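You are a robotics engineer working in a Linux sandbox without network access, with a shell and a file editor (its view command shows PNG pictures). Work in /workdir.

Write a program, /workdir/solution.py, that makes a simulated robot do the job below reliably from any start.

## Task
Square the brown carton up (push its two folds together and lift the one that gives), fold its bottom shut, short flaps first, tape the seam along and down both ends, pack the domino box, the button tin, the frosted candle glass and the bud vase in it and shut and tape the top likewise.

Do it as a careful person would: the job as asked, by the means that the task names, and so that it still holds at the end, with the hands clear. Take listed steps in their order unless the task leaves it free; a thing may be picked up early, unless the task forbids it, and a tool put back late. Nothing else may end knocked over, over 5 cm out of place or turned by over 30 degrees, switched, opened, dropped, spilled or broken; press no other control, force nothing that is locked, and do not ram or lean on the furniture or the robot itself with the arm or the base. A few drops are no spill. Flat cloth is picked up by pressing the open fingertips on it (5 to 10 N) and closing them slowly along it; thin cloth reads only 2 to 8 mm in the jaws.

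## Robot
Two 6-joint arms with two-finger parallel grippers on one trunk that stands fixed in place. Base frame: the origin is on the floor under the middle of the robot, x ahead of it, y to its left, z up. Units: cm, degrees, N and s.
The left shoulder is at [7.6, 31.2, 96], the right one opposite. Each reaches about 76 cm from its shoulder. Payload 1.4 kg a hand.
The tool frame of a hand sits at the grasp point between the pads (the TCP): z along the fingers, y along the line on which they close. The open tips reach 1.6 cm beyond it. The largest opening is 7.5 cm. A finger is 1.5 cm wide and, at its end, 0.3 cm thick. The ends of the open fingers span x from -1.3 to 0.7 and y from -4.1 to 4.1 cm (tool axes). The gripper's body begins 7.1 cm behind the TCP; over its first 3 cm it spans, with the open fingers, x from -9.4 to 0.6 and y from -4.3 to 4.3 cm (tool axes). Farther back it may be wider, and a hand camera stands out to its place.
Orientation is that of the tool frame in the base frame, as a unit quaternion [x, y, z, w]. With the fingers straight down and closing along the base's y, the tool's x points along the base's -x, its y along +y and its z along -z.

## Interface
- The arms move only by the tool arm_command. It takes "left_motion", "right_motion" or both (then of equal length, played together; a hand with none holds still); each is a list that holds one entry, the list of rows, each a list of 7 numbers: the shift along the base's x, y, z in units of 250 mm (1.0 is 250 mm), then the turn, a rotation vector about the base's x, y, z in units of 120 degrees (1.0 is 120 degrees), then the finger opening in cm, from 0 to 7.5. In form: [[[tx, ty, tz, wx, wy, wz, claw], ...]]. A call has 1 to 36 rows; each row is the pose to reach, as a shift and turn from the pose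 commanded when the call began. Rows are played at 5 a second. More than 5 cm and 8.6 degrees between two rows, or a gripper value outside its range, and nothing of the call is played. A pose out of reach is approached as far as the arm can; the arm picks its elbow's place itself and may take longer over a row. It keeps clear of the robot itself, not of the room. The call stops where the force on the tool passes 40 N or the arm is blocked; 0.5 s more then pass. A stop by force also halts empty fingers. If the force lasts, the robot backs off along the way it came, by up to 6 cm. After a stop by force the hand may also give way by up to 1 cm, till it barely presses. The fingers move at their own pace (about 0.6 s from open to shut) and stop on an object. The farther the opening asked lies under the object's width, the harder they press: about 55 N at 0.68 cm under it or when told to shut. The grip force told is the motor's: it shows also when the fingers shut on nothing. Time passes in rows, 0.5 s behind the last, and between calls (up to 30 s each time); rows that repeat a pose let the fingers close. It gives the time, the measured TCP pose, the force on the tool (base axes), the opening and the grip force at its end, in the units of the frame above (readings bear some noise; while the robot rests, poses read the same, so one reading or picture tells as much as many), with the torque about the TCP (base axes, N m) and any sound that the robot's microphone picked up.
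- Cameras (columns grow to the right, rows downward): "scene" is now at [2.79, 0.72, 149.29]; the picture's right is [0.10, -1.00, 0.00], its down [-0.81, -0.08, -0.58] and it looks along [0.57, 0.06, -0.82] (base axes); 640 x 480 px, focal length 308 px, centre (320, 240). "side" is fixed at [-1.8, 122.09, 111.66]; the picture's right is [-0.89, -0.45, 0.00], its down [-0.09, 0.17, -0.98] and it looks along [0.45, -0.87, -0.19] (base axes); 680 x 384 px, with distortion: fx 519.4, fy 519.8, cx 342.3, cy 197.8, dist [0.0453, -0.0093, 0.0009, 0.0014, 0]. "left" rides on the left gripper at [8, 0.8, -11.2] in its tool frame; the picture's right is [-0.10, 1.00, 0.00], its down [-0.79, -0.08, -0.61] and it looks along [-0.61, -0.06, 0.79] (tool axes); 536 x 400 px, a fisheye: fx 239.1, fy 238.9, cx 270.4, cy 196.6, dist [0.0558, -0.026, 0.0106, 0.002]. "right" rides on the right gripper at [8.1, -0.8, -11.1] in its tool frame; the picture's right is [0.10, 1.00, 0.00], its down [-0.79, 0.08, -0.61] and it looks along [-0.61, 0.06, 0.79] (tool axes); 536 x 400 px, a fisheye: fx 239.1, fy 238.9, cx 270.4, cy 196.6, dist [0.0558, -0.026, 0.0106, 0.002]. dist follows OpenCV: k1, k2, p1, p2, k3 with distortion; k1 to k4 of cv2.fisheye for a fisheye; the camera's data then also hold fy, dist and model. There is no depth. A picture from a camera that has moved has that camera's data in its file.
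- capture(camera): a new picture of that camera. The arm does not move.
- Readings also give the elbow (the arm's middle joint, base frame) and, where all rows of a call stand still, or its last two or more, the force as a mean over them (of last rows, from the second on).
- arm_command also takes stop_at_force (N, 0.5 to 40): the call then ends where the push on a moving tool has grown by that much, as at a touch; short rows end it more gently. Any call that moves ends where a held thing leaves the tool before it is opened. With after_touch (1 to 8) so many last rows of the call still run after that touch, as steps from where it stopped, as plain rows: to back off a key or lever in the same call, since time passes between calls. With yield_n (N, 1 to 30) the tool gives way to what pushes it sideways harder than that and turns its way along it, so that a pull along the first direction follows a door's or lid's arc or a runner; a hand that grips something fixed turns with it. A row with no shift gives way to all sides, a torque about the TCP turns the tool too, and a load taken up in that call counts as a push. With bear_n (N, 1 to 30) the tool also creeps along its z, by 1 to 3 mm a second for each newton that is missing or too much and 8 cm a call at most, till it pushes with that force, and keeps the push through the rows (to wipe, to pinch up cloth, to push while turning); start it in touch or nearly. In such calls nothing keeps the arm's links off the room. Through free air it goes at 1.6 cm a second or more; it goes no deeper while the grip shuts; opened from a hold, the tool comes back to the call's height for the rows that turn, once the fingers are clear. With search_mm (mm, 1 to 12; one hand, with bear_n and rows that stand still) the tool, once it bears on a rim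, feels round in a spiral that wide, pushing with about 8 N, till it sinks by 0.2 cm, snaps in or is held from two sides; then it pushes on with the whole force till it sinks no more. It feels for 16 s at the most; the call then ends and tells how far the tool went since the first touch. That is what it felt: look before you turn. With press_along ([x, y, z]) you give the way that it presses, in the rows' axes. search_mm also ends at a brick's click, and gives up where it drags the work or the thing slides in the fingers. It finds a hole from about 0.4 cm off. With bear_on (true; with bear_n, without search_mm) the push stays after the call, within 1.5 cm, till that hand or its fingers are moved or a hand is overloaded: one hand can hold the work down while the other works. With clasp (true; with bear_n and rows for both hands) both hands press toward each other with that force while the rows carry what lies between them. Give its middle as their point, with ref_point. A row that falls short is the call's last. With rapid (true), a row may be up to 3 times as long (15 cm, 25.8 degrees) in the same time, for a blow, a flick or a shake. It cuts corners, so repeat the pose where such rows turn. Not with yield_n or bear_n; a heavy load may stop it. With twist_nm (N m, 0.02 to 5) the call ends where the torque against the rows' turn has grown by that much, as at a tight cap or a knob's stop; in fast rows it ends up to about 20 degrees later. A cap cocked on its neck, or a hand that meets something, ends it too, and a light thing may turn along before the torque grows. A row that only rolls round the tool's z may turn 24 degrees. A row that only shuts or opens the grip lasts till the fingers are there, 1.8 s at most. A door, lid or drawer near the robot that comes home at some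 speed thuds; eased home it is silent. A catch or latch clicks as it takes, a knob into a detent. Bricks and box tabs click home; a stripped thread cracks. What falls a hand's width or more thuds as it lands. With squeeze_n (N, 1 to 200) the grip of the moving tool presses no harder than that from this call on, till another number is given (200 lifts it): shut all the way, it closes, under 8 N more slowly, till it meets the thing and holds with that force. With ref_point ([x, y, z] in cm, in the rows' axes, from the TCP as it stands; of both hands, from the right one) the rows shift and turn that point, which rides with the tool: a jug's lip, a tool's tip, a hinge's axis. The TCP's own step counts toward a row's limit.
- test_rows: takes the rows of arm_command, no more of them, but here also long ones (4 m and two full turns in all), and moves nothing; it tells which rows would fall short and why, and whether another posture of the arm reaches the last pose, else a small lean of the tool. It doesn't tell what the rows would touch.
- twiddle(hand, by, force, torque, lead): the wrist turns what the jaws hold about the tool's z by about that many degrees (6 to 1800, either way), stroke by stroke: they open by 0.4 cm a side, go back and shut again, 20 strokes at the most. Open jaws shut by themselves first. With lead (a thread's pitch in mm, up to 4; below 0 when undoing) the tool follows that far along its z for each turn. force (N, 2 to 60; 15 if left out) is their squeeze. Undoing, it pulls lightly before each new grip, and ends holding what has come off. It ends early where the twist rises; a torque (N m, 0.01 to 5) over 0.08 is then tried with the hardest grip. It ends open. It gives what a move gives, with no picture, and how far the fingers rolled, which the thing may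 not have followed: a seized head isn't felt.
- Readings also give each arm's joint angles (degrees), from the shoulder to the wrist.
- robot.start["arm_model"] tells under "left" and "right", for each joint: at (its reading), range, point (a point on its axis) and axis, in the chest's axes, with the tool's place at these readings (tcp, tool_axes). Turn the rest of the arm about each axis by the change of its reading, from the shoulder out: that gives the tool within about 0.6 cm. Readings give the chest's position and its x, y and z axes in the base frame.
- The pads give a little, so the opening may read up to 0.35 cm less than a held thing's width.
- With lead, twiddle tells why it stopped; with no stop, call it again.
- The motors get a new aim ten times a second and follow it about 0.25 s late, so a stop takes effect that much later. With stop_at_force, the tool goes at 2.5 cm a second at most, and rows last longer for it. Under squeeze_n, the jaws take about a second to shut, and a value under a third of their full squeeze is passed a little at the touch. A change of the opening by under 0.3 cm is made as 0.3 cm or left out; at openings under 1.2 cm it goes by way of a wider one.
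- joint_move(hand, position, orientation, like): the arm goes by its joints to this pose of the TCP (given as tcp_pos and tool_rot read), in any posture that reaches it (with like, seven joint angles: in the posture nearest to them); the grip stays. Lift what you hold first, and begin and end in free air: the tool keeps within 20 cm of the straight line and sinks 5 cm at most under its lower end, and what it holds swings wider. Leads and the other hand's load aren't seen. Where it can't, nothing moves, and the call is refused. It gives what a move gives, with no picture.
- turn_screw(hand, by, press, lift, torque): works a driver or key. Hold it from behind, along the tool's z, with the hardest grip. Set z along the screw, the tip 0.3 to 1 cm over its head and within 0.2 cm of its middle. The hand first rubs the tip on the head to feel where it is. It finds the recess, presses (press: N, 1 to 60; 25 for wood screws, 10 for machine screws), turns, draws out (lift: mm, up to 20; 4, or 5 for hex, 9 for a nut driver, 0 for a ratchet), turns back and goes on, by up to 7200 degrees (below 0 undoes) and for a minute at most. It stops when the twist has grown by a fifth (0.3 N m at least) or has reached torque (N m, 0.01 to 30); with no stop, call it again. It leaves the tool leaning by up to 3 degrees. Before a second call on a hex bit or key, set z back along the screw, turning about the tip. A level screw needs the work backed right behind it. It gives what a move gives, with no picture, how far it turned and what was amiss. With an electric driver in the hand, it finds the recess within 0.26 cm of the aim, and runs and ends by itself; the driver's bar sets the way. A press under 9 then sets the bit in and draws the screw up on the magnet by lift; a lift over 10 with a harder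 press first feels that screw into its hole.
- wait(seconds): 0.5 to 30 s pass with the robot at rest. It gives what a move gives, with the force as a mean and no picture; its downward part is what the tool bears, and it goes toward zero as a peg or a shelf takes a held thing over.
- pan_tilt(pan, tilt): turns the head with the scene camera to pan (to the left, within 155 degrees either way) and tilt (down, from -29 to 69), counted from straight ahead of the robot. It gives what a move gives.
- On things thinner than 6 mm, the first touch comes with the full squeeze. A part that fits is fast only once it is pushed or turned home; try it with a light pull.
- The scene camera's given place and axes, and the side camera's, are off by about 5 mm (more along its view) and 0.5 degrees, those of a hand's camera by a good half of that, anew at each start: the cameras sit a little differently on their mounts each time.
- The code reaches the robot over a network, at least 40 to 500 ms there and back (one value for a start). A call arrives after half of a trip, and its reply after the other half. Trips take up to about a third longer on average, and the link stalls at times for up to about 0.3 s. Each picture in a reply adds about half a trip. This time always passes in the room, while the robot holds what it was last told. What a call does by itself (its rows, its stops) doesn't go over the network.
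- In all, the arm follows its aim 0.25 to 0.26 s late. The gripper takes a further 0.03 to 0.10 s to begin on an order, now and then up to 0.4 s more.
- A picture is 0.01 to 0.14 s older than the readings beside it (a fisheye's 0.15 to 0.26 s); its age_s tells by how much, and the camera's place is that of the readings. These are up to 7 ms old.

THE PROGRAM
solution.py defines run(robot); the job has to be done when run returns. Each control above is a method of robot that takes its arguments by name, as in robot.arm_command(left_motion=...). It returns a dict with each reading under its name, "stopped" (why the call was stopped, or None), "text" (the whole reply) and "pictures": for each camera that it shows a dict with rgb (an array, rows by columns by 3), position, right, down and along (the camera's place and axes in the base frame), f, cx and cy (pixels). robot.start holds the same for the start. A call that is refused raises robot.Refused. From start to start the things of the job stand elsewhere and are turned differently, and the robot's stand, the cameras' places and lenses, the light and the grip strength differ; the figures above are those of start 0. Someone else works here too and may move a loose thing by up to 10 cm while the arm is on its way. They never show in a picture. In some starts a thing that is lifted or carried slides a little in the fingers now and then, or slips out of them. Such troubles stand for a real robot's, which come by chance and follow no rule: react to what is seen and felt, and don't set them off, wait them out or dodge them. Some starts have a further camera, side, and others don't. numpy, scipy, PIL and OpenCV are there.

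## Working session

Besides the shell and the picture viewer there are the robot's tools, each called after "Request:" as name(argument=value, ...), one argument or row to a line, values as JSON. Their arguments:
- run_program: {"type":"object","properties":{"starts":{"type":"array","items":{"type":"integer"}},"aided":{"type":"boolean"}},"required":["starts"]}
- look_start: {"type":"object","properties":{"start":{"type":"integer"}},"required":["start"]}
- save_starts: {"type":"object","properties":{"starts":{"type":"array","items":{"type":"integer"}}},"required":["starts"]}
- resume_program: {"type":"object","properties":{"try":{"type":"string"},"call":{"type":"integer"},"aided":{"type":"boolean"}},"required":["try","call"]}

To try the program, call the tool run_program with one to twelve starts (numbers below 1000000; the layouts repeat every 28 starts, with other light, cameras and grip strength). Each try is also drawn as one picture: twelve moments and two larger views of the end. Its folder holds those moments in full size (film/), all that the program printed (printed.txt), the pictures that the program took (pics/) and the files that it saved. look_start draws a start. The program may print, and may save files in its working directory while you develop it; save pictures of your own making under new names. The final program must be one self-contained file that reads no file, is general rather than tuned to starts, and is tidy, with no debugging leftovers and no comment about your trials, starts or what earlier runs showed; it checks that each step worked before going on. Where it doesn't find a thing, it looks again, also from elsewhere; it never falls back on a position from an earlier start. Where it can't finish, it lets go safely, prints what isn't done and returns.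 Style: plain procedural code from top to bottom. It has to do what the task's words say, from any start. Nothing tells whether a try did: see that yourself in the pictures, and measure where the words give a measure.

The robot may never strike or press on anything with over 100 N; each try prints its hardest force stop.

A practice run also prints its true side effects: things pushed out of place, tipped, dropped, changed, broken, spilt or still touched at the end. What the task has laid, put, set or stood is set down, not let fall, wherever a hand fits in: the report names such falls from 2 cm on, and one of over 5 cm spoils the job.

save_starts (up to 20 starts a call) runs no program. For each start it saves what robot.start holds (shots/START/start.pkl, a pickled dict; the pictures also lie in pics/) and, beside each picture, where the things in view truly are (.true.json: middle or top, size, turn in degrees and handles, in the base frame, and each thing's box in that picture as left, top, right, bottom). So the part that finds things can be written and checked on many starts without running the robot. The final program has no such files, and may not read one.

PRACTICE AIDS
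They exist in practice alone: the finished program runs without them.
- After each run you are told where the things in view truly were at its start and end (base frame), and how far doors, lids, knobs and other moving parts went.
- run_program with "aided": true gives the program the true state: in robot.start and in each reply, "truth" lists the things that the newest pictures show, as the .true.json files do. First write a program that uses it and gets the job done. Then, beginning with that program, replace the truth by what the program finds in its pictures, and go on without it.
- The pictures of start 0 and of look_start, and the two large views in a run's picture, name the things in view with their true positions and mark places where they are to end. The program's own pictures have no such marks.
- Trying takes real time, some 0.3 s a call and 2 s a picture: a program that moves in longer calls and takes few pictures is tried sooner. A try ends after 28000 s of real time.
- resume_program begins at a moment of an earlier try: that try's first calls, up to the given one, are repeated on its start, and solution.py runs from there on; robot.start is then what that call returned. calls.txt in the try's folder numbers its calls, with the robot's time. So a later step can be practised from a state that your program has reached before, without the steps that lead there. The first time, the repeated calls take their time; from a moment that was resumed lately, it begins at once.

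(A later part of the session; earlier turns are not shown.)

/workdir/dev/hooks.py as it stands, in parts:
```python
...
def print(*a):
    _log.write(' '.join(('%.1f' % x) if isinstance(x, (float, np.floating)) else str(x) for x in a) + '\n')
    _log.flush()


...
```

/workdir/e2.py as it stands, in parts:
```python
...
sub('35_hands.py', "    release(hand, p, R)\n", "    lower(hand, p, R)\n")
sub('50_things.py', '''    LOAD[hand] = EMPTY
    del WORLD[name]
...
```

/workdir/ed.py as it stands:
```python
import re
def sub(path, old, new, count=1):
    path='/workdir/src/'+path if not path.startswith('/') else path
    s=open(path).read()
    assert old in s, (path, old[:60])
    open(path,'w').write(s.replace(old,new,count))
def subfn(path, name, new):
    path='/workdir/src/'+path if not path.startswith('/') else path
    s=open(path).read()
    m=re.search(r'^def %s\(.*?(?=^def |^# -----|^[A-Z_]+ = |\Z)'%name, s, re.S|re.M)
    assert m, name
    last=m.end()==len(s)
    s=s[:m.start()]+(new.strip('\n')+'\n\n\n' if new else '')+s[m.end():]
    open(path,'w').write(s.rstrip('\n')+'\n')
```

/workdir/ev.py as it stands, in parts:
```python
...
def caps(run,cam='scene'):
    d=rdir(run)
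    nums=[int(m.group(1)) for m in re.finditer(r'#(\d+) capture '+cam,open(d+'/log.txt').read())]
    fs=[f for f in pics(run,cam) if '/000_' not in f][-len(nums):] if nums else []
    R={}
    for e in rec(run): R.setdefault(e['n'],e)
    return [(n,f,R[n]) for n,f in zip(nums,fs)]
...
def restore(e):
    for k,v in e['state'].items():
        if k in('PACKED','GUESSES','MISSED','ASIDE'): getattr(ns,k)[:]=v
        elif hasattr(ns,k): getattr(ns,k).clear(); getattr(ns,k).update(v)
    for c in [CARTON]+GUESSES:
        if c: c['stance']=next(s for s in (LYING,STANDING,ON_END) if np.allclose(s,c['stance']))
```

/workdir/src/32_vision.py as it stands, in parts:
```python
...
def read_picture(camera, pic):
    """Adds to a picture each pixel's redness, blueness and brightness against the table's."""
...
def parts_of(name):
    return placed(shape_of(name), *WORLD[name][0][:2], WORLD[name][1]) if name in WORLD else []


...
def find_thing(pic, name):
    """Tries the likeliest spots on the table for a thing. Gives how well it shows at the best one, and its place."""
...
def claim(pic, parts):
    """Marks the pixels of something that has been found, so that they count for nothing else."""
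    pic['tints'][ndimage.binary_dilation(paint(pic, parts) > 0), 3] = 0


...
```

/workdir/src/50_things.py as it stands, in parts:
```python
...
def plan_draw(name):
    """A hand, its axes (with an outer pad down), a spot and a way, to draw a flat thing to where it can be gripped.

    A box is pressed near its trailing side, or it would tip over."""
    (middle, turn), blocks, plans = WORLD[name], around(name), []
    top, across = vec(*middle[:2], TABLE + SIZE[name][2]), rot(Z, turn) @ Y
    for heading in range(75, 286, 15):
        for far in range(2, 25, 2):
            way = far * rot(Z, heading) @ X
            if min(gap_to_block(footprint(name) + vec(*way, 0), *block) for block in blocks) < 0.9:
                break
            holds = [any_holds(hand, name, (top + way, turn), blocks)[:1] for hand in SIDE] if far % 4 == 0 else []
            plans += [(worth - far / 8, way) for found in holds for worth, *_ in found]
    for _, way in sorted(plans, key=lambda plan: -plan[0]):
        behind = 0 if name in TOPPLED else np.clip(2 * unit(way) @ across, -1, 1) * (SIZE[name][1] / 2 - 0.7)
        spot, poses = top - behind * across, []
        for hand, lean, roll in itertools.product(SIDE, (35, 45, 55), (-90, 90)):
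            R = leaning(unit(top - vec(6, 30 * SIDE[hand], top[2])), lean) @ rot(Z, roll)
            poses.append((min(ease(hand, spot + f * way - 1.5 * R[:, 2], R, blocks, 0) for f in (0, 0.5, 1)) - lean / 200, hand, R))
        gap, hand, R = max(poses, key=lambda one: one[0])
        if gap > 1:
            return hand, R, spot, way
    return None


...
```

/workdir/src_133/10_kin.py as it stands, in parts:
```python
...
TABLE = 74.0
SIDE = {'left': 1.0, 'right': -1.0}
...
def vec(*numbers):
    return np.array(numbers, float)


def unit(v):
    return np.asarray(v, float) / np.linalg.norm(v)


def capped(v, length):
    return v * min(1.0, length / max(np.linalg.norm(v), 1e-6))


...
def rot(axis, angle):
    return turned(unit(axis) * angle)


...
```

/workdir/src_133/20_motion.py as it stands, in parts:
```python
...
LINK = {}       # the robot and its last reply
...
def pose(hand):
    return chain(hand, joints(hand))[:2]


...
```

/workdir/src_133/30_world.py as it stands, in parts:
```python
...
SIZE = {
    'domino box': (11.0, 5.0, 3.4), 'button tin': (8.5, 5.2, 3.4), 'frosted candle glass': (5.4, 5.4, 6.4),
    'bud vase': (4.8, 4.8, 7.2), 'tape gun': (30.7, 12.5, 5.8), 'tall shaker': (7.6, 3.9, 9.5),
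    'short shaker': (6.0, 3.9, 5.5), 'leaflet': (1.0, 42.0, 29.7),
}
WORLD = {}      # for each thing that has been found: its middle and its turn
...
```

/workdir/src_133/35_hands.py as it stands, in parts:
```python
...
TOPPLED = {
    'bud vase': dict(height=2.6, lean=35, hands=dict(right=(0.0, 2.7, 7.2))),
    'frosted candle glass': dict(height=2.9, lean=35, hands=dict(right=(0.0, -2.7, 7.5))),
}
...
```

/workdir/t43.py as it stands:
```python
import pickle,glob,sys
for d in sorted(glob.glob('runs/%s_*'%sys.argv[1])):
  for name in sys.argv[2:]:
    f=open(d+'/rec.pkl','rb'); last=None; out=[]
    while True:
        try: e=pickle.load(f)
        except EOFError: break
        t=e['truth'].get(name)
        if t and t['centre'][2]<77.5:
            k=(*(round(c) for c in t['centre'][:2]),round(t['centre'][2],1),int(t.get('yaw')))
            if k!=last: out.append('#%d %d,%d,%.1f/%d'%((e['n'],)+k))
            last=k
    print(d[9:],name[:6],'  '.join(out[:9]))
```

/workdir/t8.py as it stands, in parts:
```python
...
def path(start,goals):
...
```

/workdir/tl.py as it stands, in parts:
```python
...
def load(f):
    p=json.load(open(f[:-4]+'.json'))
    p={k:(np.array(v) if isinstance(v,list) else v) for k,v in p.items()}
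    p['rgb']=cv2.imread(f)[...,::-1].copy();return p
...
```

Request:
run_program(
  starts=[204,206,64,36,232,234,38,260,262,63],
  aided=true,
)

```text
start 204: the program ran to its end; ended at 342 s after 162 calls; force stops 0; side effects: none; picture: runs/134_start204/film.png
truly, at the start (base frame, cm): brown carton middle [45.1, -1.6, 74.2], turned -64.0 degrees; domino box middle [53.4, 36.6, 75.7], turned 164.0 degrees; brown carton inside top [41.1, -3.6, 81.8], turned -64.0 degrees; button tin middle [70.7, 3.8, 75.7], turned 74.0 degrees; frosted candle glass middle [65.8, -30.7, 77.2], turned 18.0 degrees; bud vase middle [69.1, -7.2, 77.6], turned 29.0 degrees; tall shaker middle [46.5, 21.0, 78.7], turned -81.0 degrees; brown carton left bottom flap middle [35.9, -2.2, 74.8], turned to 0.0 degrees (shut 90.0, open 0.0); brown carton left wall middle [43.6, 1.6, 74.8], turned to 2.0 degrees (shut 90.0, open 0.0); brown carton front bottom flap middle [37.1, -5.5, 74.2], turned to 0.0 degrees (shut 90.0, open 0.0); brown carton left top flap middle [51.2, 5.3, 74.8], turned to 0.0 degrees (shut 90.0, open 0.0); short shaker middle [42.5, 35.0, 76.7], turned -101.0 degrees; brown carton front top flap middle [53.1, 2.3, 74.2], turned to 0.0 degrees (shut 90.0, open 0.0); red tape gun middle [54.9, -45.8, 76.9], turned 6.0 degrees; brown carton right bottom flap middle [45.5, -22.0, 74.4], turned to -0.0 degrees (shut 90.0, open 0.0); brown carton back bottom flap middle [43.7, -19.0, 75.1], turned to 0.0 degrees (shut 90.0, open 0.0)
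truly, at the end (base frame, cm): brown carton middle [48.9, -6.0, 74.2], turned -92.0 degrees; domino box middle [53.4, 36.6, 75.7], turned 164.0 degrees; brown carton inside top [44.5, -5.8, 81.8], turned -92.0 degrees; button tin middle [58.8, 24.1, 75.7], turned 147.0 degrees; frosted candle glass middle [67.3, -35.3, 77.2], turned -12.0 degrees; bud vase middle [66.8, -16.0, 77.6], turned 12.0 degrees; short shaker middle [42.5, 35.0, 76.7], turned -101.0 degrees; red tape gun middle [48.5, -50.8, 76.9], turned 6.0 degrees; tall shaker middle [46.5, 21.0, 78.7], turned -81.0 degrees; brown carton back bottom flap middle [39.4, -20.6, 75.1], turned to 0.0 degrees (shut 90.0, open 0.0); brown carton back wall middle [48.3, -21.0, 75.1], turned to 178.0 degrees (shut 90.0, open 0.0)
truly, parts that move: brown carton left bottom flap turns from 90 (shut) to 0 (open) degrees: 0 at the start, 0 to 0 on the way, 0 at the end; brown carton left wall turns from 90 (shut) to 0 (open) degrees: 2 at the start, 2 to 2 on the way, 2 at the end; brown carton front bottom flap turns from 90 (shut) to 0 (open) degrees: 0 at the start, 0 to 0 on the way, 0 at the end; brown carton left top flap turns from 90 (shut) to 0 (open) degrees: 0 at the start, 0 to 0 on the way, 0 at the end; brown carton front top flap turns from 90 (shut) to 0 (open) degrees: 0 at the start, 0 to 0 on the way, 0 at the end; brown carton right bottom flap turns from 90 (shut) to 0 (open) degrees: -0 at the start, -0 to -0 on the way, -0 at the end; brown carton back bottom flap turns from 90 (shut) to 0 (open) degrees: 0 at the start, 0 to 0 on the way, 0 at the end; brown carton back top flap turns from 90 (shut) to 0 (open) degrees: 0 at the start, 0 to 0 on the way, 0 at the end
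SystemError: stop

start 206: the program ran to its end; ended at 357 s after 170 calls; force stops 0; side effects: none; picture: runs/134_start206/film.png
truly, at the start (base frame, cm): brown carton middle [50.0, -5.0, 74.2], turned -105.0 degrees; domino box middle [69.4, 21.9, 75.7], turned 158.0 degrees; brown carton inside top [45.7, -3.9, 81.8], turned -105.0 degrees; button tin middle [70.5, 1.9, 75.7], turned -127.0 degrees; frosted candle glass middle [61.6, -31.9, 77.2], turned -142.0 degrees; bud vase middle [71.4, -8.1, 77.6], turned 104.0 degrees; brown carton back bottom flap middle [37.6, -17.3, 75.1], turned to 0.0 degrees (shut 90.0, open 0.0); brown carton right bottom flap middle [37.1, -20.7, 74.4], turned to -0.0 degrees (shut 90.0, open 0.0); short shaker middle [42.5, 35.0, 76.7], turned -101.0 degrees; brown carton back wall middle [46.2, -19.5, 75.1], turned to 178.0 degrees (shut 90.0, open 0.0); brown carton front bottom flap middle [41.5, -2.8, 74.2], turned to 0.0 degrees (shut 90.0, open 0.0); brown carton left bottom flap middle [42.7, 0.5, 74.8], turned to 0.0 degrees (shut 90.0, open 0.0); brown carton left wall middle [50.9, -1.6, 74.8], turned to 2.0 degrees (shut 90.0, open 0.0); brown carton back top flap middle [54.8, -21.8, 75.1], turned to 0.0 degrees (shut 90.0, open 0.0); tall shaker middle [46.5, 21.0, 78.7], turned -81.0 degrees; brown carton front top flap middle [58.6, -7.3, 74.2], turned to 0.0 degrees (shut 90.0, open 0.0)
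truly, at the end (base frame, cm): domino box middle [60.6, 27.9, 75.7], turned 177.0 degrees; brown carton inside top [43.7, -5.1, 81.8], turned -92.0 degrees; button tin middle [67.0, -7.4, 75.7], turned -124.0 degrees; frosted candle glass middle [64.9, -33.5, 77.2], turned 169.0 degrees; bud vase middle [67.3, -20.1, 77.6], turned 99.0 degrees; short shaker middle [42.5, 35.0, 76.7], turned -101.0 degrees; brown carton right bottom flap middle [38.9, -23.5, 74.4], turned to -0.0 degrees (shut 90.0, open 0.0); red tape gun middle [49.2, -51.6, 76.9], turned 5.0 degrees; tall shaker middle [46.5, 21.0, 78.7], turned -81.0 degrees; brown carton back bottom flap middle [38.7, -19.9, 75.1], turned to 0.0 degrees (shut 90.0, open 0.0); brown carton back wall middle [47.5, -20.3, 75.1], turned to 178.0 degrees (shut 90.0, open 0.0)
truly, parts that move: brown carton back bottom flap turns from 90 (shut) to 0 (open) degrees: 0 at the start, 0 to 0 on the way, 0 at the end; brown carton right bottom flap turns from 90 (shut) to 0 (open) degrees: -0 at the start, -0 to -0 on the way, -0 at the end; brown carton back wall turns from 90 (shut) to 0 (open) degrees: 178 at the start, 178 to 178 on the way, 178 at the end; brown carton front bottom flap turns from 90 (shut) to 0 (open) degrees: 0 at the start, 0 to 0 on the way, 0 at the end; brown carton left bottom flap turns from 90 (shut) to 0 (open) degrees: 0 at the start, 0 to 0 on the way, 0 at the end; brown carton left wall turns from 90 (shut) to 0 (open) degrees: 2 at the start, 2 to 2 on the way, 2 at the end; brown carton back top flap turns from 90 (shut) to 0 (open) degrees: 0 at the start, 0 to 0 on the way, 0 at the end; brown carton front top flap turns from 90 (shut) to 0 (open) degrees: 0 at the start, 0 to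 0 on the way, 0 at the end
SystemError: stop

start 64: the program ran to its end; ended at 300 s after 162 calls; force stops 0; side effects: none; picture: runs/134_start64/film.png
truly, at the start (base frame, cm): brown carton middle [45.1, -1.6, 74.2], turned -64.0 degrees; domino box middle [53.4, 36.6, 75.7], turned 164.0 degrees; brown carton inside top [41.1, -3.6, 81.8], turned -64.0 degrees; button tin middle [70.7, 3.8, 75.7], turned 74.0 degrees; frosted candle glass middle [65.8, -30.7, 77.2], turned 18.0 degrees; bud vase middle [69.1, -7.2, 77.6], turned 29.0 degrees; brown carton front bottom flap middle [37.1, -5.5, 74.2], turned to 0.0 degrees (shut 90.0, open 0.0); brown carton left bottom flap middle [35.9, -2.2, 74.8], turned to 0.0 degrees (shut 90.0, open 0.0); tall shaker middle [46.5, 21.0, 78.7], turned -81.0 degrees; brown carton back bottom flap middle [43.7, -19.0, 75.1], turned to 0.0 degrees (shut 90.0, open 0.0); brown carton left wall middle [43.6, 1.6, 74.8], turned to 2.0 degrees (shut 90.0, open 0.0); brown carton back wall middle [51.7, -15.1, 75.1], turned to 178.0 degrees (shut 90.0, open 0.0); brown carton left top flap middle [51.2, 5.3, 74.8], turned to 0.0 degrees (shut 90.0, open 0.0); short shaker middle [42.5, 35.0, 76.7], turned -101.0 degrees; brown carton front top flap middle [53.1, 2.3, 74.2], turned to 0.0 degrees (shut 90.0, open 0.0); brown carton back top flap middle [59.7, -11.2, 75.1], turned to 0.0 degrees (shut 90.0, open 0.0)
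truly, at the end (base frame, cm): domino box middle [53.4, 36.6, 75.7], turned 164.0 degrees; brown carton inside top [43.6, -6.0, 81.8], turned -89.0 degrees; button tin middle [58.8, 23.8, 76.6], turned -32.0 degrees; frosted candle glass middle [67.5, -34.1, 77.2], turned -11.0 degrees; bud vase middle [67.2, -16.6, 77.6], turned 11.0 degrees; short shaker middle [42.5, 35.0, 76.7], turned -101.0 degrees; red tape gun middle [48.9, -50.5, 76.9], turned 5.0 degrees; tall shaker middle [46.5, 21.0, 78.7], turned -81.0 degrees; brown carton back bottom flap middle [39.4, -21.1, 75.1], turned to 0.0 degrees (shut 90.0, open 0.0); brown carton back wall middle [48.3, -20.9, 75.1], turned to 178.0 degrees (shut 90.0, open 0.0)
truly, parts that move: brown carton front bottom flap turns from 90 (shut) to 0 (open) degrees: 0 at the start, 0 to 0 on the way, 0 at the end; brown carton left bottom flap turns from 90 (shut) to 0 (open) degrees: 0 at the start, 0 to 0 on the way, 0 at the end; brown carton back bottom flap turns from 90 (shut) to 0 (open) degrees: 0 at the start, 0 to 0 on the way, 0 at the end; brown carton left wall turns from 90 (shut) to 0 (open) degrees: 2 at the start, 2 to 2 on the way, 2 at the end; brown carton back wall turns from 90 (shut) to 0 (open) degrees: 178 at the start, 178 to 178 on the way, 178 at the end; brown carton left top flap turns from 90 (shut) to 0 (open) degrees: 0 at the start, 0 to 0 on the way, 0 at the end; brown carton front top flap turns from 90 (shut) to 0 (open) degrees: 0 at the start, 0 to 0 on the way, 0 at the end; brown carton back top flap turns from 90 (shut) to 0 (open) degrees: 0 at the start, 0 to 0 on the way, 0 at the end
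SystemError: stop

start 36: the program ran to its end; ended at 259 s after 142 calls; force stops 0; side effects: none; picture: runs/134_start36/film.png
truly, at the start (base frame, cm): brown carton middle [45.1, -1.6, 74.2], turned -64.0 degrees; domino box middle [53.4, 36.6, 75.7], turned 164.0 degrees; brown carton inside top [41.1, -3.6, 81.8], turned -64.0 degrees; button tin middle [70.7, 3.8, 75.7], turned 74.0 degrees; frosted candle glass middle [65.8, -30.7, 77.2], turned 18.0 degrees; bud vase middle [69.1, -7.2, 77.6], turned 29.0 degrees; brown carton front bottom flap middle [37.1, -5.5, 74.2], turned to 0.0 degrees (shut 90.0, open 0.0); brown carton left bottom flap middle [35.9, -2.2, 74.8], turned to 0.0 degrees (shut 90.0, open 0.0); brown carton back bottom flap middle [43.7, -19.0, 75.1], turned to 0.0 degrees (shut 90.0, open 0.0); brown carton left wall middle [43.6, 1.6, 74.8], turned to 2.0 degrees (shut 90.0, open 0.0); brown carton back wall middle [51.7, -15.1, 75.1], turned to 178.0 degrees (shut 90.0, open 0.0); short shaker middle [42.5, 35.0, 76.7], turned -101.0 degrees; brown carton left top flap middle [51.2, 5.3, 74.8], turned to 0.0 degrees (shut 90.0, open 0.0); brown carton front top flap middle [53.1, 2.3, 74.2], turned to 0.0 degrees (shut 90.0, open 0.0); brown carton back top flap middle [59.7, -11.2, 75.1], turned to 0.0 degrees (shut 90.0, open 0.0); tall shaker middle [46.5, 21.0, 78.7], turned -81.0 degrees
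truly, at the end (base frame, cm): brown carton middle [48.7, -5.2, 74.2], turned -91.0 degrees; domino box middle [53.4, 36.6, 75.7], turned 164.0 degrees; brown carton inside top [44.3, -5.1, 81.8], turned -91.0 degrees; button tin middle [59.3, 23.7, 75.7], turned 146.0 degrees; frosted candle glass middle [65.8, -30.7, 77.2], turned 18.0 degrees; bud vase middle [66.7, -16.7, 77.6], turned 10.0 degrees; short shaker middle [42.5, 35.0, 76.7], turned -101.0 degrees; red tape gun middle [48.7, -51.2, 76.9], turned 6.0 degrees; tall shaker middle [46.5, 21.0, 78.7], turned -81.0 degrees; brown carton back bottom flap middle [39.6, -20.0, 75.1], turned to 0.0 degrees (shut 90.0, open 0.0); brown carton back wall middle [48.5, -20.2, 75.1], turned to 178.0 degrees (shut 90.0, open 0.0)
truly, parts that move: brown carton front bottom flap turns from 90 (shut) to 0 (open) degrees: 0 at the start, 0 to 0 on the way, 0 at the end; brown carton left bottom flap turns from 90 (shut) to 0 (open) degrees: 0 at the start, 0 to 0 on the way, 0 at the end; brown carton back bottom flap turns from 90 (shut) to 0 (open) degrees: 0 at the start, 0 to 0 on the way, 0 at the end; brown carton left wall turns from 90 (shut) to 0 (open) degrees: 2 at the start, 2 to 2 on the way, 2 at the end; brown carton back wall turns from 90 (shut) to 0 (open) degrees: 178 at the start, 178 to 178 on the way, 178 at the end; brown carton left top flap turns from 90 (shut) to 0 (open) degrees: 0 at the start, 0 to 0 on the way, 0 at the end; brown carton front top flap turns from 90 (shut) to 0 (open) degrees: 0 at the start, 0 to 0 on the way, 0 at the end; brown carton back top flap turns from 90 (shut) to 0 (open) degrees: 0 at the start, 0 to 0 on the way, 0 at the end
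SystemError: stop

start 232: the program ran to its end; ended at 280 s after 162 calls; force stops 0; side effects: none; picture: runs/134_start232/film.png
truly, at the start (base frame, cm): brown carton middle [45.1, -1.6, 74.2], turned -64.0 degrees; domino box middle [53.4, 36.6, 75.7], turned 164.0 degrees; brown carton inside top [41.1, -3.6, 81.8], turned -64.0 degrees; button tin middle [70.7, 3.8, 75.7], turned 74.0 degrees; frosted candle glass middle [65.8, -30.7, 77.2], turned 18.0 degrees; bud vase middle [69.1, -7.2, 77.6], turned 29.0 degrees; tall shaker middle [46.5, 21.0, 78.7], turned -81.0 degrees; brown carton front bottom flap middle [37.1, -5.5, 74.2], turned to 0.0 degrees (shut 90.0, open 0.0); brown carton back bottom flap middle [43.7, -19.0, 75.1], turned to 0.0 degrees (shut 90.0, open 0.0); brown carton left bottom flap middle [35.9, -2.2, 74.8], turned to 0.0 degrees (shut 90.0, open 0.0); brown carton left wall middle [43.6, 1.6, 74.8], turned to 2.0 degrees (shut 90.0, open 0.0); brown carton back wall middle [51.7, -15.1, 75.1], turned to 178.0 degrees (shut 90.0, open 0.0); brown carton left top flap middle [51.2, 5.3, 74.8], turned to 0.0 degrees (shut 90.0, open 0.0); short shaker middle [42.5, 35.0, 76.7], turned -101.0 degrees; brown carton front top flap middle [53.1, 2.3, 74.2], turned to 0.0 degrees (shut 90.0, open 0.0); brown carton back top flap middle [59.7, -11.2, 75.1], turned to 0.0 degrees (shut 90.0, open 0.0)
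truly, at the end (base frame, cm): brown carton middle [49.2, -5.9, 74.2], turned -93.0 degrees; domino box middle [53.4, 36.6, 75.7], turned 164.0 degrees; brown carton inside top [44.8, -5.7, 81.8], turned -93.0 degrees; button tin middle [59.2, 24.3, 75.7], turned 147.0 degrees; frosted candle glass middle [67.8, -35.7, 77.2], turned -12.0 degrees; bud vase middle [67.4, -15.9, 77.6], turned -3.0 degrees; short shaker middle [42.5, 35.0, 76.7], turned -101.0 degrees; red tape gun middle [48.9, -50.9, 76.9], turned 5.0 degrees; tall shaker middle [46.5, 21.0, 78.7], turned -81.0 degrees; brown carton back bottom flap middle [39.7, -20.5, 75.1], turned to 0.0 degrees (shut 90.0, open 0.0); brown carton back wall middle [48.5, -20.9, 75.1], turned to 178.0 degrees (shut 90.0, open 0.0)
truly, parts that move: brown carton front bottom flap turns from 90 (shut) to 0 (open) degrees: 0 at the start, 0 to 0 on the way, 0 at the end; brown carton back bottom flap turns from 90 (shut) to 0 (open) degrees: 0 at the start, 0 to 0 on the way, 0 at the end; brown carton left bottom flap turns from 90 (shut) to 0 (open) degrees: 0 at the start, 0 to 0 on the way, 0 at the end; brown carton left wall turns from 90 (shut) to 0 (open) degrees: 2 at the start, 2 to 2 on the way, 2 at the end; brown carton back wall turns from 90 (shut) to 0 (open) degrees: 178 at the start, 178 to 178 on the way, 178 at the end; brown carton left top flap turns from 90 (shut) to 0 (open) degrees: 0 at the start, 0 to 0 on the way, 0 at the end; brown carton front top flap turns from 90 (shut) to 0 (open) degrees: 0 at the start, 0 to 0 on the way, 0 at the end; brown carton back top flap turns from 90 (shut) to 0 (open) degrees: 0 at the start, 0 to 0 on the way, 0 at the end
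SystemError: stop

start 234: the program ran to its end; ended at 292 s after 171 calls; force stops 0; side effects: none; picture: runs/134_start234/film.png
truly, at the start (base frame, cm): brown carton middle [50.0, -5.0, 74.2], turned -105.0 degrees; domino box middle [69.4, 21.9, 75.7], turned 158.0 degrees; brown carton inside top [45.7, -3.9, 81.8], turned -105.0 degrees; button tin middle [70.5, 1.9, 75.7], turned -127.0 degrees; frosted candle glass middle [61.6, -31.9, 77.2], turned -142.0 degrees; bud vase middle [71.4, -8.1, 77.6], turned 104.0 degrees; brown carton back bottom flap middle [37.6, -17.3, 75.1], turned to 0.0 degrees (shut 90.0, open 0.0); brown carton right bottom flap middle [37.1, -20.7, 74.4], turned to -0.0 degrees (shut 90.0, open 0.0); short shaker middle [42.5, 35.0, 76.7], turned -101.0 degrees; brown carton front bottom flap middle [41.5, -2.8, 74.2], turned to 0.0 degrees (shut 90.0, open 0.0); brown carton back wall middle [46.2, -19.5, 75.1], turned to 178.0 degrees (shut 90.0, open 0.0); brown carton left bottom flap middle [42.7, 0.5, 74.8], turned to 0.0 degrees (shut 90.0, open 0.0); brown carton left wall middle [50.9, -1.6, 74.8], turned to 2.0 degrees (shut 90.0, open 0.0); brown carton back top flap middle [54.8, -21.8, 75.1], turned to 0.0 degrees (shut 90.0, open 0.0); tall shaker middle [46.5, 21.0, 78.7], turned -81.0 degrees; brown carton front top flap middle [58.6, -7.3, 74.2], turned to 0.0 degrees (shut 90.0, open 0.0)
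truly, at the end (base frame, cm): domino box middle [61.7, 27.8, 75.7], turned 177.0 degrees; brown carton inside top [42.8, -5.8, 81.8], turned -90.0 degrees; button tin middle [69.4, -1.4, 75.7], turned -124.0 degrees; frosted candle glass middle [66.3, -31.1, 77.2], turned -144.0 degrees; bud vase middle [66.2, -20.3, 77.6], turned 99.0 degrees; short shaker middle [42.5, 35.0, 76.7], turned -101.0 degrees; red tape gun middle [49.0, -50.8, 76.9], turned 5.0 degrees; brown carton back bottom flap middle [38.3, -20.7, 75.1], turned to 0.0 degrees (shut 90.0, open 0.0); tall shaker middle [46.5, 21.0, 78.7], turned -81.0 degrees; brown carton back wall middle [47.2, -20.8, 75.1], turned to 178.0 degrees (shut 90.0, open 0.0)
truly, parts that move: brown carton back bottom flap turns from 90 (shut) to 0 (open) degrees: 0 at the start, 0 to 0 on the way, 0 at the end; brown carton right bottom flap turns from 90 (shut) to 0 (open) degrees: -0 at the start, -0 to -0 on the way, -0 at the end; brown carton front bottom flap turns from 90 (shut) to 0 (open) degrees: 0 at the start, 0 to 0 on the way, 0 at the end; brown carton back wall turns from 90 (shut) to 0 (open) degrees: 178 at the start, 178 to 178 on the way, 178 at the end; brown carton left bottom flap turns from 90 (shut) to 0 (open) degrees: 0 at the start, 0 to 0 on the way, 0 at the end; brown carton left wall turns from 90 (shut) to 0 (open) degrees: 2 at the start, 2 to 2 on the way, 2 at the end; brown carton back top flap turns from 90 (shut) to 0 (open) degrees: 0 at the start, 0 to 0 on the way, 0 at the end; brown carton front top flap turns from 90 (shut) to 0 (open) degrees: 0 at the start, 0 to 0 on the way, 0 at the end
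make_room t=131: the frosted candle glass is not where it was
SystemError: stop

start 38: the program ran to its end; ended at 319 s after 170 calls; force stops 0; side effects: none; picture: runs/134_start38/film.png
truly, at the start (base frame, cm): brown carton middle [50.0, -5.0, 74.2], turned -105.0 degrees; domino box middle [69.4, 21.9, 75.7], turned 158.0 degrees; brown carton inside top [45.7, -3.9, 81.8], turned -105.0 degrees; button tin middle [70.5, 1.9, 75.7], turned -127.0 degrees; frosted candle glass middle [61.6, -31.9, 77.2], turned -142.0 degrees; bud vase middle [71.4, -8.1, 77.6], turned 104.0 degrees; brown carton back bottom flap middle [37.6, -17.3, 75.1], turned to 0.0 degrees (shut 90.0, open 0.0); brown carton right bottom flap middle [37.1, -20.7, 74.4], turned to -0.0 degrees (shut 90.0, open 0.0); tall shaker middle [46.5, 21.0, 78.7], turned -81.0 degrees; brown carton front bottom flap middle [41.5, -2.8, 74.2], turned to 0.0 degrees (shut 90.0, open 0.0); brown carton back wall middle [46.2, -19.5, 75.1], turned to 178.0 degrees (shut 90.0, open 0.0); brown carton left bottom flap middle [42.7, 0.5, 74.8], turned to 0.0 degrees (shut 90.0, open 0.0); brown carton left wall middle [50.9, -1.6, 74.8], turned to 2.0 degrees (shut 90.0, open 0.0); short shaker middle [42.5, 35.0, 76.7], turned -101.0 degrees; brown carton back top flap middle [54.8, -21.8, 75.1], turned to 0.0 degrees (shut 90.0, open 0.0); brown carton front top flap middle [58.6, -7.3, 74.2], turned to 0.0 degrees (shut 90.0, open 0.0)
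truly, at the end (base frame, cm): brown carton middle [47.7, -5.4, 74.2], turned -92.0 degrees; domino box middle [60.2, 36.8, 75.7], turned 161.0 degrees; brown carton inside top [43.3, -5.3, 81.8], turned -92.0 degrees; button tin middle [68.2, -2.4, 75.7], turned -126.0 degrees; frosted candle glass middle [66.8, -34.8, 77.2], turned 157.0 degrees; bud vase middle [66.7, -19.8, 77.6], turned 99.0 degrees; short shaker middle [42.5, 35.0, 76.7], turned -101.0 degrees; brown carton right bottom flap middle [38.7, -23.7, 74.4], turned to -0.0 degrees (shut 90.0, open 0.0); red tape gun middle [48.4, -50.8, 76.9], turned 4.0 degrees; brown carton back bottom flap middle [38.4, -20.2, 75.1], turned to 0.0 degrees (shut 90.0, open 0.0); tall shaker middle [46.5, 21.0, 78.7], turned -81.0 degrees; brown carton back wall middle [47.3, -20.4, 75.1], turned to 178.0 degrees (shut 90.0, open 0.0)
truly, parts that move: brown carton back bottom flap turns from 90 (shut) to 0 (open) degrees: 0 at the start, 0 to 0 on the way, 0 at the end; brown carton right bottom flap turns from 90 (shut) to 0 (open) degrees: -0 at the start, -0 to -0 on the way, -0 at the end; brown carton front bottom flap turns from 90 (shut) to 0 (open) degrees: 0 at the start, 0 to 0 on the way, 0 at the end; brown carton back wall turns from 90 (shut) to 0 (open) degrees: 178 at the start, 178 to 178 on the way, 178 at the end; brown carton left bottom flap turns from 90 (shut) to 0 (open) degrees: 0 at the start, 0 to 0 on the way, 0 at the end; brown carton left wall turns from 90 (shut) to 0 (open) degrees: 2 at the start, 2 to 2 on the way, 2 at the end; brown carton back top flap turns from 90 (shut) to 0 (open) degrees: 0 at the start, 0 to 0 on the way, 0 at the end; brown carton front top flap turns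 from 90 (shut) to 0 (open) degrees: 0 at the start, 0 to 0 on the way, 0 at the end
SystemError: stop

start 260: the program ran to its end; ended at 301 s after 163 calls; force stops 0; side effects: none; picture: runs/134_start260/film.png
truly, at the start (base frame, cm): brown carton middle [45.1, -1.6, 74.2], turned -64.0 degrees; domino box middle [53.4, 36.6, 75.7], turned 164.0 degrees; brown carton inside top [41.1, -3.6, 81.8], turned -64.0 degrees; button tin middle [70.7, 3.8, 75.7], turned 74.0 degrees; frosted candle glass middle [65.8, -30.7, 77.2], turned 18.0 degrees; bud vase middle [69.1, -7.2, 77.6], turned 29.0 degrees; tall shaker middle [46.5, 21.0, 78.7], turned -81.0 degrees; brown carton front bottom flap middle [37.1, -5.5, 74.2], turned to 0.0 degrees (shut 90.0, open 0.0); brown carton back bottom flap middle [43.7, -19.0, 75.1], turned to 0.0 degrees (shut 90.0, open 0.0); brown carton left bottom flap middle [35.9, -2.2, 74.8], turned to 0.0 degrees (shut 90.0, open 0.0); brown carton left wall middle [43.6, 1.6, 74.8], turned to 2.0 degrees (shut 90.0, open 0.0); brown carton back wall middle [51.7, -15.1, 75.1], turned to 178.0 degrees (shut 90.0, open 0.0); short shaker middle [42.5, 35.0, 76.7], turned -101.0 degrees; brown carton left top flap middle [51.2, 5.3, 74.8], turned to 0.0 degrees (shut 90.0, open 0.0); brown carton front top flap middle [53.1, 2.3, 74.2], turned to 0.0 degrees (shut 90.0, open 0.0); brown carton back top flap middle [59.7, -11.2, 75.1], turned to 0.0 degrees (shut 90.0, open 0.0)
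truly, at the end (base frame, cm): brown carton middle [48.1, -5.7, 74.2], turned -92.0 degrees; domino box middle [53.4, 36.6, 75.7], turned 164.0 degrees; brown carton inside top [43.7, -5.6, 81.8], turned -92.0 degrees; button tin middle [58.5, 24.2, 75.7], turned 146.0 degrees; frosted candle glass middle [66.5, -33.4, 77.2], turned -37.0 degrees; bud vase middle [66.5, -16.5, 77.6], turned 11.0 degrees; short shaker middle [42.5, 35.0, 76.7], turned -101.0 degrees; red tape gun middle [48.4, -50.9, 76.9], turned 6.0 degrees; tall shaker middle [46.5, 21.0, 78.7], turned -81.0 degrees; brown carton back bottom flap middle [38.8, -20.4, 75.1], turned to 0.0 degrees (shut 90.0, open 0.0); brown carton back wall middle [47.7, -20.7, 75.1], turned to 178.0 degrees (shut 90.0, open 0.0)
truly, parts that move: brown carton front bottom flap turns from 90 (shut) to 0 (open) degrees: 0 at the start, 0 to 0 on the way, 0 at the end; brown carton back bottom flap turns from 90 (shut) to 0 (open) degrees: 0 at the start, 0 to 0 on the way, 0 at the end; brown carton left bottom flap turns from 90 (shut) to 0 (open) degrees: 0 at the start, 0 to 0 on the way, 0 at the end; brown carton left wall turns from 90 (shut) to 0 (open) degrees: 2 at the start, 2 to 2 on the way, 2 at the end; brown carton back wall turns from 90 (shut) to 0 (open) degrees: 178 at the start, 178 to 178 on the way, 178 at the end; brown carton left top flap turns from 90 (shut) to 0 (open) degrees: 0 at the start, 0 to 0 on the way, 0 at the end; brown carton front top flap turns from 90 (shut) to 0 (open) degrees: 0 at the start, 0 to 0 on the way, 0 at the end; brown carton back top flap turns from 90 (shut) to 0 (open) degrees: 0 at the start, 0 to 0 on the way, 0 at the end
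SystemError: stop

start 262: the program ran to its end; ended at 323 s after 179 calls; force stops 0; side effects: none; picture: runs/134_start262/film.png
truly, at the start (base frame, cm): brown carton middle [50.0, -5.0, 74.2], turned -105.0 degrees; domino box middle [69.4, 21.9, 75.7], turned 158.0 degrees; brown carton inside top [45.7, -3.9, 81.8], turned -105.0 degrees; button tin middle [70.5, 1.9, 75.7], turned -127.0 degrees; frosted candle glass middle [61.6, -31.9, 77.2], turned -142.0 degrees; bud vase middle [71.4, -8.1, 77.6], turned 104.0 degrees; brown carton back bottom flap middle [37.6, -17.3, 75.1], turned to 0.0 degrees (shut 90.0, open 0.0); short shaker middle [42.5, 35.0, 76.7], turned -101.0 degrees; brown carton right bottom flap middle [37.1, -20.7, 74.4], turned to -0.0 degrees (shut 90.0, open 0.0); brown carton front bottom flap middle [41.5, -2.8, 74.2], turned to 0.0 degrees (shut 90.0, open 0.0); brown carton back wall middle [46.2, -19.5, 75.1], turned to 178.0 degrees (shut 90.0, open 0.0); brown carton left bottom flap middle [42.7, 0.5, 74.8], turned to 0.0 degrees (shut 90.0, open 0.0); brown carton left wall middle [50.9, -1.6, 74.8], turned to 2.0 degrees (shut 90.0, open 0.0); tall shaker middle [46.5, 21.0, 78.7], turned -81.0 degrees; brown carton back top flap middle [54.8, -21.8, 75.1], turned to 0.0 degrees (shut 90.0, open 0.0); brown carton front top flap middle [58.6, -7.3, 74.2], turned to 0.0 degrees (shut 90.0, open 0.0)
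truly, at the end (base frame, cm): domino box middle [61.3, 27.5, 75.7], turned 178.0 degrees; brown carton inside top [43.8, -5.1, 81.8], turned -92.0 degrees; button tin middle [67.0, -5.7, 75.7], turned -122.0 degrees; frosted candle glass middle [67.9, -35.7, 77.2], turned -99.0 degrees; bud vase middle [67.3, -20.5, 77.6], turned 99.0 degrees; short shaker middle [42.5, 35.0, 76.7], turned -101.0 degrees; red tape gun middle [48.3, -51.8, 76.9], turned 6.0 degrees; tall shaker middle [46.5, 21.0, 78.7], turned -81.0 degrees; brown carton back bottom flap middle [38.7, -19.9, 75.1], turned to 0.0 degrees (shut 90.0, open 0.0); brown carton back wall middle [47.6, -20.3, 75.1], turned to 178.0 degrees (shut 90.0, open 0.0)
truly, parts that move: brown carton back bottom flap turns from 90 (shut) to 0 (open) degrees: 0 at the start, 0 to 0 on the way, 0 at the end; brown carton right bottom flap turns from 90 (shut) to 0 (open) degrees: -0 at the start, -0 to -0 on the way, -0 at the end; brown carton front bottom flap turns from 90 (shut) to 0 (open) degrees: 0 at the start, 0 to 0 on the way, 0 at the end; brown carton back wall turns from 90 (shut) to 0 (open) degrees: 178 at the start, 178 to 178 on the way, 178 at the end; brown carton left bottom flap turns from 90 (shut) to 0 (open) degrees: 0 at the start, 0 to 0 on the way, 0 at the end; brown carton left wall turns from 90 (shut) to 0 (open) degrees: 2 at the start, 2 to 2 on the way, 2 at the end; brown carton back top flap turns from 90 (shut) to 0 (open) degrees: 0 at the start, 0 to 0 on the way, 0 at the end; brown carton front top flap turns from 90 (shut) to 0 (open) degrees: 0 at the start, 0 to 0 on the way, 0 at the end
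make_room t=131: the frosted candle glass is not where it was
SystemError: stop

start 63: the program ran to its end; ended at 319 s after 163 calls; force stops 0; side effects: none; picture: runs/134_start63/film.png
truly, at the start (base frame, cm): brown carton middle [48.5, -1.9, 74.2], turned -95.0 degrees; domino box middle [53.7, 20.5, 75.7], turned -93.0 degrees; brown carton inside top [44.1, -1.5, 81.8], turned -95.0 degrees; button tin middle [70.5, 0.8, 75.7], turned 29.0 degrees; frosted candle glass middle [43.0, -36.8, 77.2], turned 110.0 degrees; bud vase middle [72.8, -19.4, 77.6], turned -68.0 degrees; brown carton back bottom flap middle [38.4, -16.1, 75.1], turned to 0.0 degrees (shut 90.0, open 0.0); brown carton right bottom flap middle [38.5, -19.6, 74.4], turned to -0.0 degrees (shut 90.0, open 0.0); tall shaker middle [46.5, 16.0, 78.7], turned -81.0 degrees; brown carton left bottom flap middle [40.3, 2.3, 74.8], turned to 0.0 degrees (shut 90.0, open 0.0); brown carton back wall middle [47.3, -16.8, 75.1], turned to 178.0 degrees (shut 90.0, open 0.0); brown carton front bottom flap middle [39.6, -1.2, 74.2], turned to 0.0 degrees (shut 90.0, open 0.0); short shaker middle [42.5, 30.0, 76.7], turned -101.0 degrees; brown carton left wall middle [48.8, 1.6, 74.8], turned to 2.0 degrees (shut 90.0, open 0.0); brown carton back top flap middle [56.1, -17.5, 75.1], turned to 0.0 degrees (shut 90.0, open 0.0); brown carton left top flap middle [57.2, 0.9, 74.8], turned to 0.0 degrees (shut 90.0, open 0.0)
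truly, at the end (base frame, cm): brown carton middle [48.5, -9.4, 74.2], turned -93.0 degrees; domino box middle [59.2, 29.4, 75.7], turned -25.0 degrees; brown carton inside top [44.0, -9.1, 81.8], turned -93.0 degrees; button tin middle [70.5, 0.8, 75.7], turned 29.0 degrees; frosted candle glass middle [67.0, -37.9, 77.2], turned 43.0 degrees; bud vase middle [66.9, -22.1, 77.6], turned -93.0 degrees; short shaker middle [42.5, 30.0, 76.7], turned -101.0 degrees; brown carton right bottom flap middle [38.9, -27.4, 74.4], turned to -0.0 degrees (shut 90.0, open 0.0); brown carton back bottom flap middle [38.7, -23.8, 75.1], turned to 0.0 degrees (shut 90.0, open 0.0); red tape gun middle [48.3, -56.1, 76.9], turned 5.0 degrees; brown carton back wall middle [47.6, -24.3, 75.1], turned to 178.0 degrees (shut 90.0, open 0.0); tall shaker middle [46.5, 16.0, 78.7], turned -81.0 degrees; brown carton back top flap middle [56.5, -24.9, 75.1], turned to 0.0 degrees (shut 90.0, open 0.0)
truly, parts that move: brown carton back bottom flap turns from 90 (shut) to 0 (open) degrees: 0 at the start, 0 to 0 on the way, 0 at the end; brown carton right bottom flap turns from 90 (shut) to 0 (open) degrees: -0 at the start, -0 to -0 on the way, -0 at the end; brown carton left bottom flap turns from 90 (shut) to 0 (open) degrees: 0 at the start, 0 to 0 on the way, 0 at the end; brown carton back wall turns from 90 (shut) to 0 (open) degrees: 178 at the start, 178 to 178 on the way, 178 at the end; brown carton front bottom flap turns from 90 (shut) to 0 (open) degrees: 0 at the start, 0 to 0 on the way, 0 at the end; brown carton left wall turns from 90 (shut) to 0 (open) degrees: 2 at the start, 2 to 2 on the way, 2 at the end; brown carton back top flap turns from 90 (shut) to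 0 (open) degrees: 0 at the start, 0 to 0 on the way, 0 at the end; brown carton left top flap turns from 90 (shut) to 0 (open) degrees: 0 at the start, 0 to 0 on the way, 0 at the end
make_room t=161: the frosted candle glass is not where it was
SystemError: stop
```

```bash
cd /workdir && python t43.py 134 'button tin'; grep -h "^either" runs/134_*/log.txt; for s in 64 204 36; do echo == $s; grep -B2 -A9 "^draw" runs/134_start$s/log.txt | cut -c1-200 | head -14; done
```

```text
start204 button #0 71,4,75.7/74  #134 61,12,75.7/79  #147 61,13,75.7/91  #152 59,24,75.7/147
start206 button #0 70,2,75.7/-127  #152 71,2,75.7/-127  #153 70,0,75.7/-124  #161 67,-7,75.7/-124
start232 button #0 71,4,75.7/74  #134 66,12,76.0/74  #135 66,13,75.7/76  #144 66,13,75.7/75  #146 66,13,75.7/76  #147 66,13,76.0/88  #152 59,24,75.9/147  #154 59,24,75.7/147
start234 button #0 70,2,75.7/-127  #141 71,2,75.7/-127  #142 69,-2,75.7/-124  #143 69,-1,75.7/-124
start260 button #0 71,4,75.7/74  #134 62,13,75.7/77  #148 61,13,75.7/96  #153 58,24,75.7/146
start262 button #0 70,2,75.7/-127  #161 71,2,75.7/-127  #162 70,-1,75.7/-125  #170 67,-6,75.7/-122
start36 button #0 71,4,75.7/74  #114 65,10,75.7/83  #127 65,10,75.8/104  #132 59,24,75.9/146  #133 59,24,75.8/147  #134 59,24,75.7/146
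start38 button #0 70,2,75.7/-127  #152 71,2,75.7/-127  #153 70,-1,75.7/-125  #161 68,-2,75.7/-126
start63 button #0 70,1,75.7/29
start64 button #0 71,4,75.7/74  #134 60,11,76.7/74  #135 61,11,76.6/68  #147 61,11,76.9/66  #152 59,24,76.9/-32  #153 59,24,76.6/-32
either frosted candle glass (5.4, 5.4, 6.4) 9.7 6.7
either frosted candle glass (5.4, 5.4, 6.4) 9.9 8.4
either frosted candle glass (5.4, 5.4, 6.4) 8.7 8.7
== 64
    look box [-0.4, 0.2] 2; tin [-0.3, 0.3] 2; vase [-0.3, 0.4]; glass [-0.4, 0.4]; tall [-0.1, 0.4] -2; short [-0.2, 0.3] 2; gun [0.0, 0.5] 2
plan button tin None
draw button tin ('left', array([[-0.4, -0.7,  0.7],
       [-0.9,  0.3, -0.3],
       [-0. , -0.7, -0.7]]), array([72.2,  3.7, 77.4]), array([-11.3,  11.3,   0. ]))
#132 t=245 | L [71.   4.2 79.8] e[-0.3  0.1 -0.7] r[0. 1. 0.] F[-1.  0.  1.] g0.00  
#133 t=248 | L [71.1  4.2 78.5] e[ 2.  -0.8  4.4] r[-3. -6. -0.] F[ 2. -1. -5.] g0.00  
#134 t=252 | L [58.1 15.8 76.3] e[ 0.9 -0.7  1.6] r[-2. -3. -1.] F[ 1.  0. -3.] g0.00  
#135 t=253 | L [59.7 15.4 78.9] e[-0.2  0.1 -0.5] r[0. 0. 0.] F[-1.  1.  1.] g0.00  
#136 t=254 | L [60.1 15.3 82.5] e[ 0.1 -0.1  0.1] r[-0. -1. -0.] F[-1.  1.  0.] g0.00  
#137 t=257 | L [ 60.2  15.3 101.5] e[ 0.2 -0.1  0.5] r[-0. -1.  0.] F[-1.  0. -1.] g0.00  
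#138 t=261 | L [ 29.8  41.9 106. ] e[-0.2 -0.1  0. ] r[-0.  0.  0.] F[ 0.  0. -0.] g7.50  
== 204
    look box [0.0, 0.0] 1; tin [0.3, 0.0] 2; vase [0.0, -0.1]; glass [-0.1, 0.0]; tall [0.2, 0.1] -2; short [0.1, -0.0] 2; gun [0.1, 0.2] 0
plan button tin None
draw button tin ('left', array([[-0.4, -0.7,  0.7],
       [-0.9,  0.3, -0.3],
       [-0. , -0.7, -0.7]]), array([72.8,  3.3, 77.4]), array([-11.3,  11.3,   0. ]))
#132 t=282 | L [71.9  3.9 80.2] e[ 0.   0.1 -0.2] r[0. 0. 0.] F[ 0. -0.  0.] g0.00  
#133 t=285 | L [72.1  3.8 79.2] e[ 2.4 -0.9  5.1] r[-3. -7.  0.] F[ 1. -1. -5.] g0.00  
#134 t=289 | L [60.8 15.1 78.6] e[ 3.  -1.1  3.9] r[-3. -8. -1.] F[-2.  1. -4.] g0.00  
#135 t=291 | L [61.  14.8 79.7] e[ 0.4 -0.2  0.3] r[-1. -1. -0.] F[-2.  1.  1.] g0.00  
#136 t=293 | L [60.5 14.9 82.4] e[-0.1 -0.1 -0. ] r[-0.  0. -0.] F[-0.  0.  0.] g0.00  
#137 t=295 | L [ 61.   14.9 101.5] e[ 0.4 -0.1  0.5] r[-1. -1.  0.] F[-1.  0. -0.] g0.00  
#138 t=299 | L [ 29.9  41.8 105.9] e[-0.1 -0.2 -0.1] r[-1.  0.  1.] F[0. 0. 0.] g7.49  
== 36
    look box [-0.0, 0.8] 1; tin [0.4, 0.4] 2; vase [0.3, -0.0]; glass [0.1, 0.0]; tall [0.2, 0.7] -2; short [-0.1, 0.8] 2; gun [0.2, -0.1] 0
plan button tin None
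draw button tin ('left', array([[ 0.4,  0.5,  0.8],
       [ 0.9, -0.2, -0.3],
       [ 0. ,  0.8, -0.6]]), array([72.9,  3.7, 77.4]), array([-8.5,  8.5,  0. ]))
#112 t=210 | L [71.4  3.8 79.8] e[-0.4 -0.4 -0.5] r[ 0.  1. -1.] F[ 1.  0. -0.] g0.00  
#113 t=213 | L [71.6  3.6 78.5] e[ 2.1 -1.5  4.9] r[-3. -7. -1.] F[ 2.  0. -5.] g0.00  
#114 t=216 | L [63.6 12.6 78.5] e[ 3.1 -1.7  4.9] r[-3. -9. -1.] F[-3.  1. -3.] g0.00  
#115 t=218 | L [63.6 12.5 79.5] e[ 0.3 -0.2  0.3] r[-0. -1. -0.] F[-3.  1.  1.] g0.00  
#116 t=219 | L [63.8 12.4 82.9] e[ 0.4 -0.2  0.6] r[-0. -1. -0.] F[-2.  1.  1.] g0.00  
#117 t=221 | L [ 63.7  12.4 101.8] e[ 0.3 -0.2  0.8] r[-0. -2. -1.] F[-1.  1. -0.] g0.00  
#118 t=225 | L [ 30.1  42.  105.9] e[ 0.1 -0.  -0.1] r[ 0.  0. -1.] F[-0. -0.  1.] g7.48  
```

```bash
cd /workdir && cat > e_tmp.py <<'EOF'
from ed import *
sub('50_things.py', '''        behind = 0 if name in TOPPLED else np.clip(2 * unit(way) @ across, -1, 1) * (SIZE[name][1] / 2 - 0.7)
        spot, poses = top - behind * across, []
''', '''        behind = 0 if name in TOPPLED else SIZE[name][1] / 2 - 0.7
        spot, poses = top - behind * B @ np.clip(2 * unit(way) @ B, -1, 1), []
''')
sub('50_things.py', "top, across = vec(*middle[:2], TABLE + SIZE[name][2]), rot(Z, turn) @ Y", "top, B = vec(*middle[:2], TABLE + SIZE[name][2]), rot(Z, turn)")
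sub('50_things.py', "return hand, R, spot, way", "return hand, R, spot, capped(way, 12)")
sub('50_things.py', "A box is pressed near its trailing side, or it would tip over.", "A box is pressed near its trailing side and not drawn far at a time, or it would tip over as the finger creeps.")
EOF
python e_tmp.py; cat > t44.py <<'EOF'
from ev import *
import glob,os
for d in sorted(glob.glob('runs/134_*'))+sorted(glob.glob('runs/132_*'))[:6]:
    run=os.path.basename(d); out=[]
    for cam in SIDE:
        for n,f,e in caps(run,cam):
            if n<55: continue
            restore(e); LINK['reply']=e['r']
            p=pose(cam)[0]
            for name in ('button tin','domino box'):
                if name in WORLD and np.linalg.norm(WORLD[name][0][:2]-p[:2])<6:
                    pic=read_picture(cam,load(f))
                    for o in WORLD:
                        if o not in (name,'carton'): claim(pic,parts_of(o))
                    a=find_thing(pic,name)[0]; l,w,h=SIZE[name]; SIZE[name]=(l,h,w); b=find_thing(pic,name)[0]
                    out.append('%s z%.1f %.2f/%.2f%s'%(name[0],e['truth'][name]['centre'][2],a,b,'*' if b>max(a+0.12,0.55) else ''))
    print(run,' | '.join(out))
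EOF
./py t44.py
```

```text
134_start204 b z75.7 0.72/0.49 | b z75.7 0.74/0.58
134_start206 d z75.7 0.75/0.71 | d z75.7 0.75/0.70
134_start232 b z75.7 0.80/0.58 | b z75.7 0.67/0.46
134_start234 d z75.7 0.78/0.56 | d z75.7 0.79/0.53
134_start260 b z75.7 0.66/0.48 | b z75.7 0.65/0.42
134_start262 d z75.7 0.77/0.56 | d z75.7 0.79/0.55
134_start36 b z75.7 0.65/0.77 | b z75.7 0.81/0.68
134_start38 d z75.7 0.75/0.53 | d z75.7 0.75/0.56
134_start63 d z75.7 0.83/0.65 | d z75.7 0.84/0.64
134_start64 b z76.6 0.59/0.73* | b z76.6 0.46/0.75*
132_start140 b z75.7 0.63/0.41 | b z75.7 0.67/0.42 | b z75.7 0.59/0.37 | b z75.7 0.65/0.38 | d z75.7 0.71/0.56 | d z75.7 0.72/0.54 | b z75.7 0.76/0.57 | b z75.7 0.75/0.57
132_start141 d z75.7 0.69/0.61 | d z75.7 0.69/0.63 | b z75.7 0.58/0.33 | b z75.7 0.57/0.30 | d z75.7 0.70/0.57 | d z75.7 0.66/0.61 | d z75.7 0.70/0.48 | d z75.7 0.71/0.54 | b z75.7 0.77/0.54 | b z75.7 0.77/0.65
132_start142 d z75.7 0.68/0.44 | d z75.7 0.69/0.46 | b z75.7 0.68/0.54 | b z75.7 0.67/0.45 | d z75.7 0.67/0.48 | d z75.7 0.72/0.51 | b z75.7 0.71/0.54 | b z75.7 0.74/0.65
132_start143 d z75.7 0.66/0.48 | d z75.7 0.67/0.52 | d z75.7 0.65/0.51 | d z75.7 0.66/0.49 | d z75.7 0.65/0.58 | d z75.7 0.67/0.61 | b z75.7 0.63/0.53 | b z75.7 0.63/0.52
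132_start144 b z75.7 0.65/0.55 | b z75.7 0.66/0.62 | b z75.7 0.66/0.63 | b z75.7 0.69/0.66 | d z75.7 0.69/0.60 | d z75.7 0.69/0.66 | d z75.7 0.73/0.43 | d z75.7 0.71/0.56 | d z75.7 0.68/0.58 | d z75.7 0.69/0.68 | d z75.7 0.72/0.52 | d z75.7 0.71/0.55 | b z75.7 0.74/0.61 | b z75.7 0.73/0.50
132_start145 d z75.7 0.72/0.51 | d z75.7 0.72/0.44 | d z75.7 0.80/0.70 | d z75.7 0.79/0.70 | d z75.7 0.71/0.49 | d z75.7 0.71/0.44 | b z75.7 0.71/0.66 | b z75.7 0.71/0.64
```

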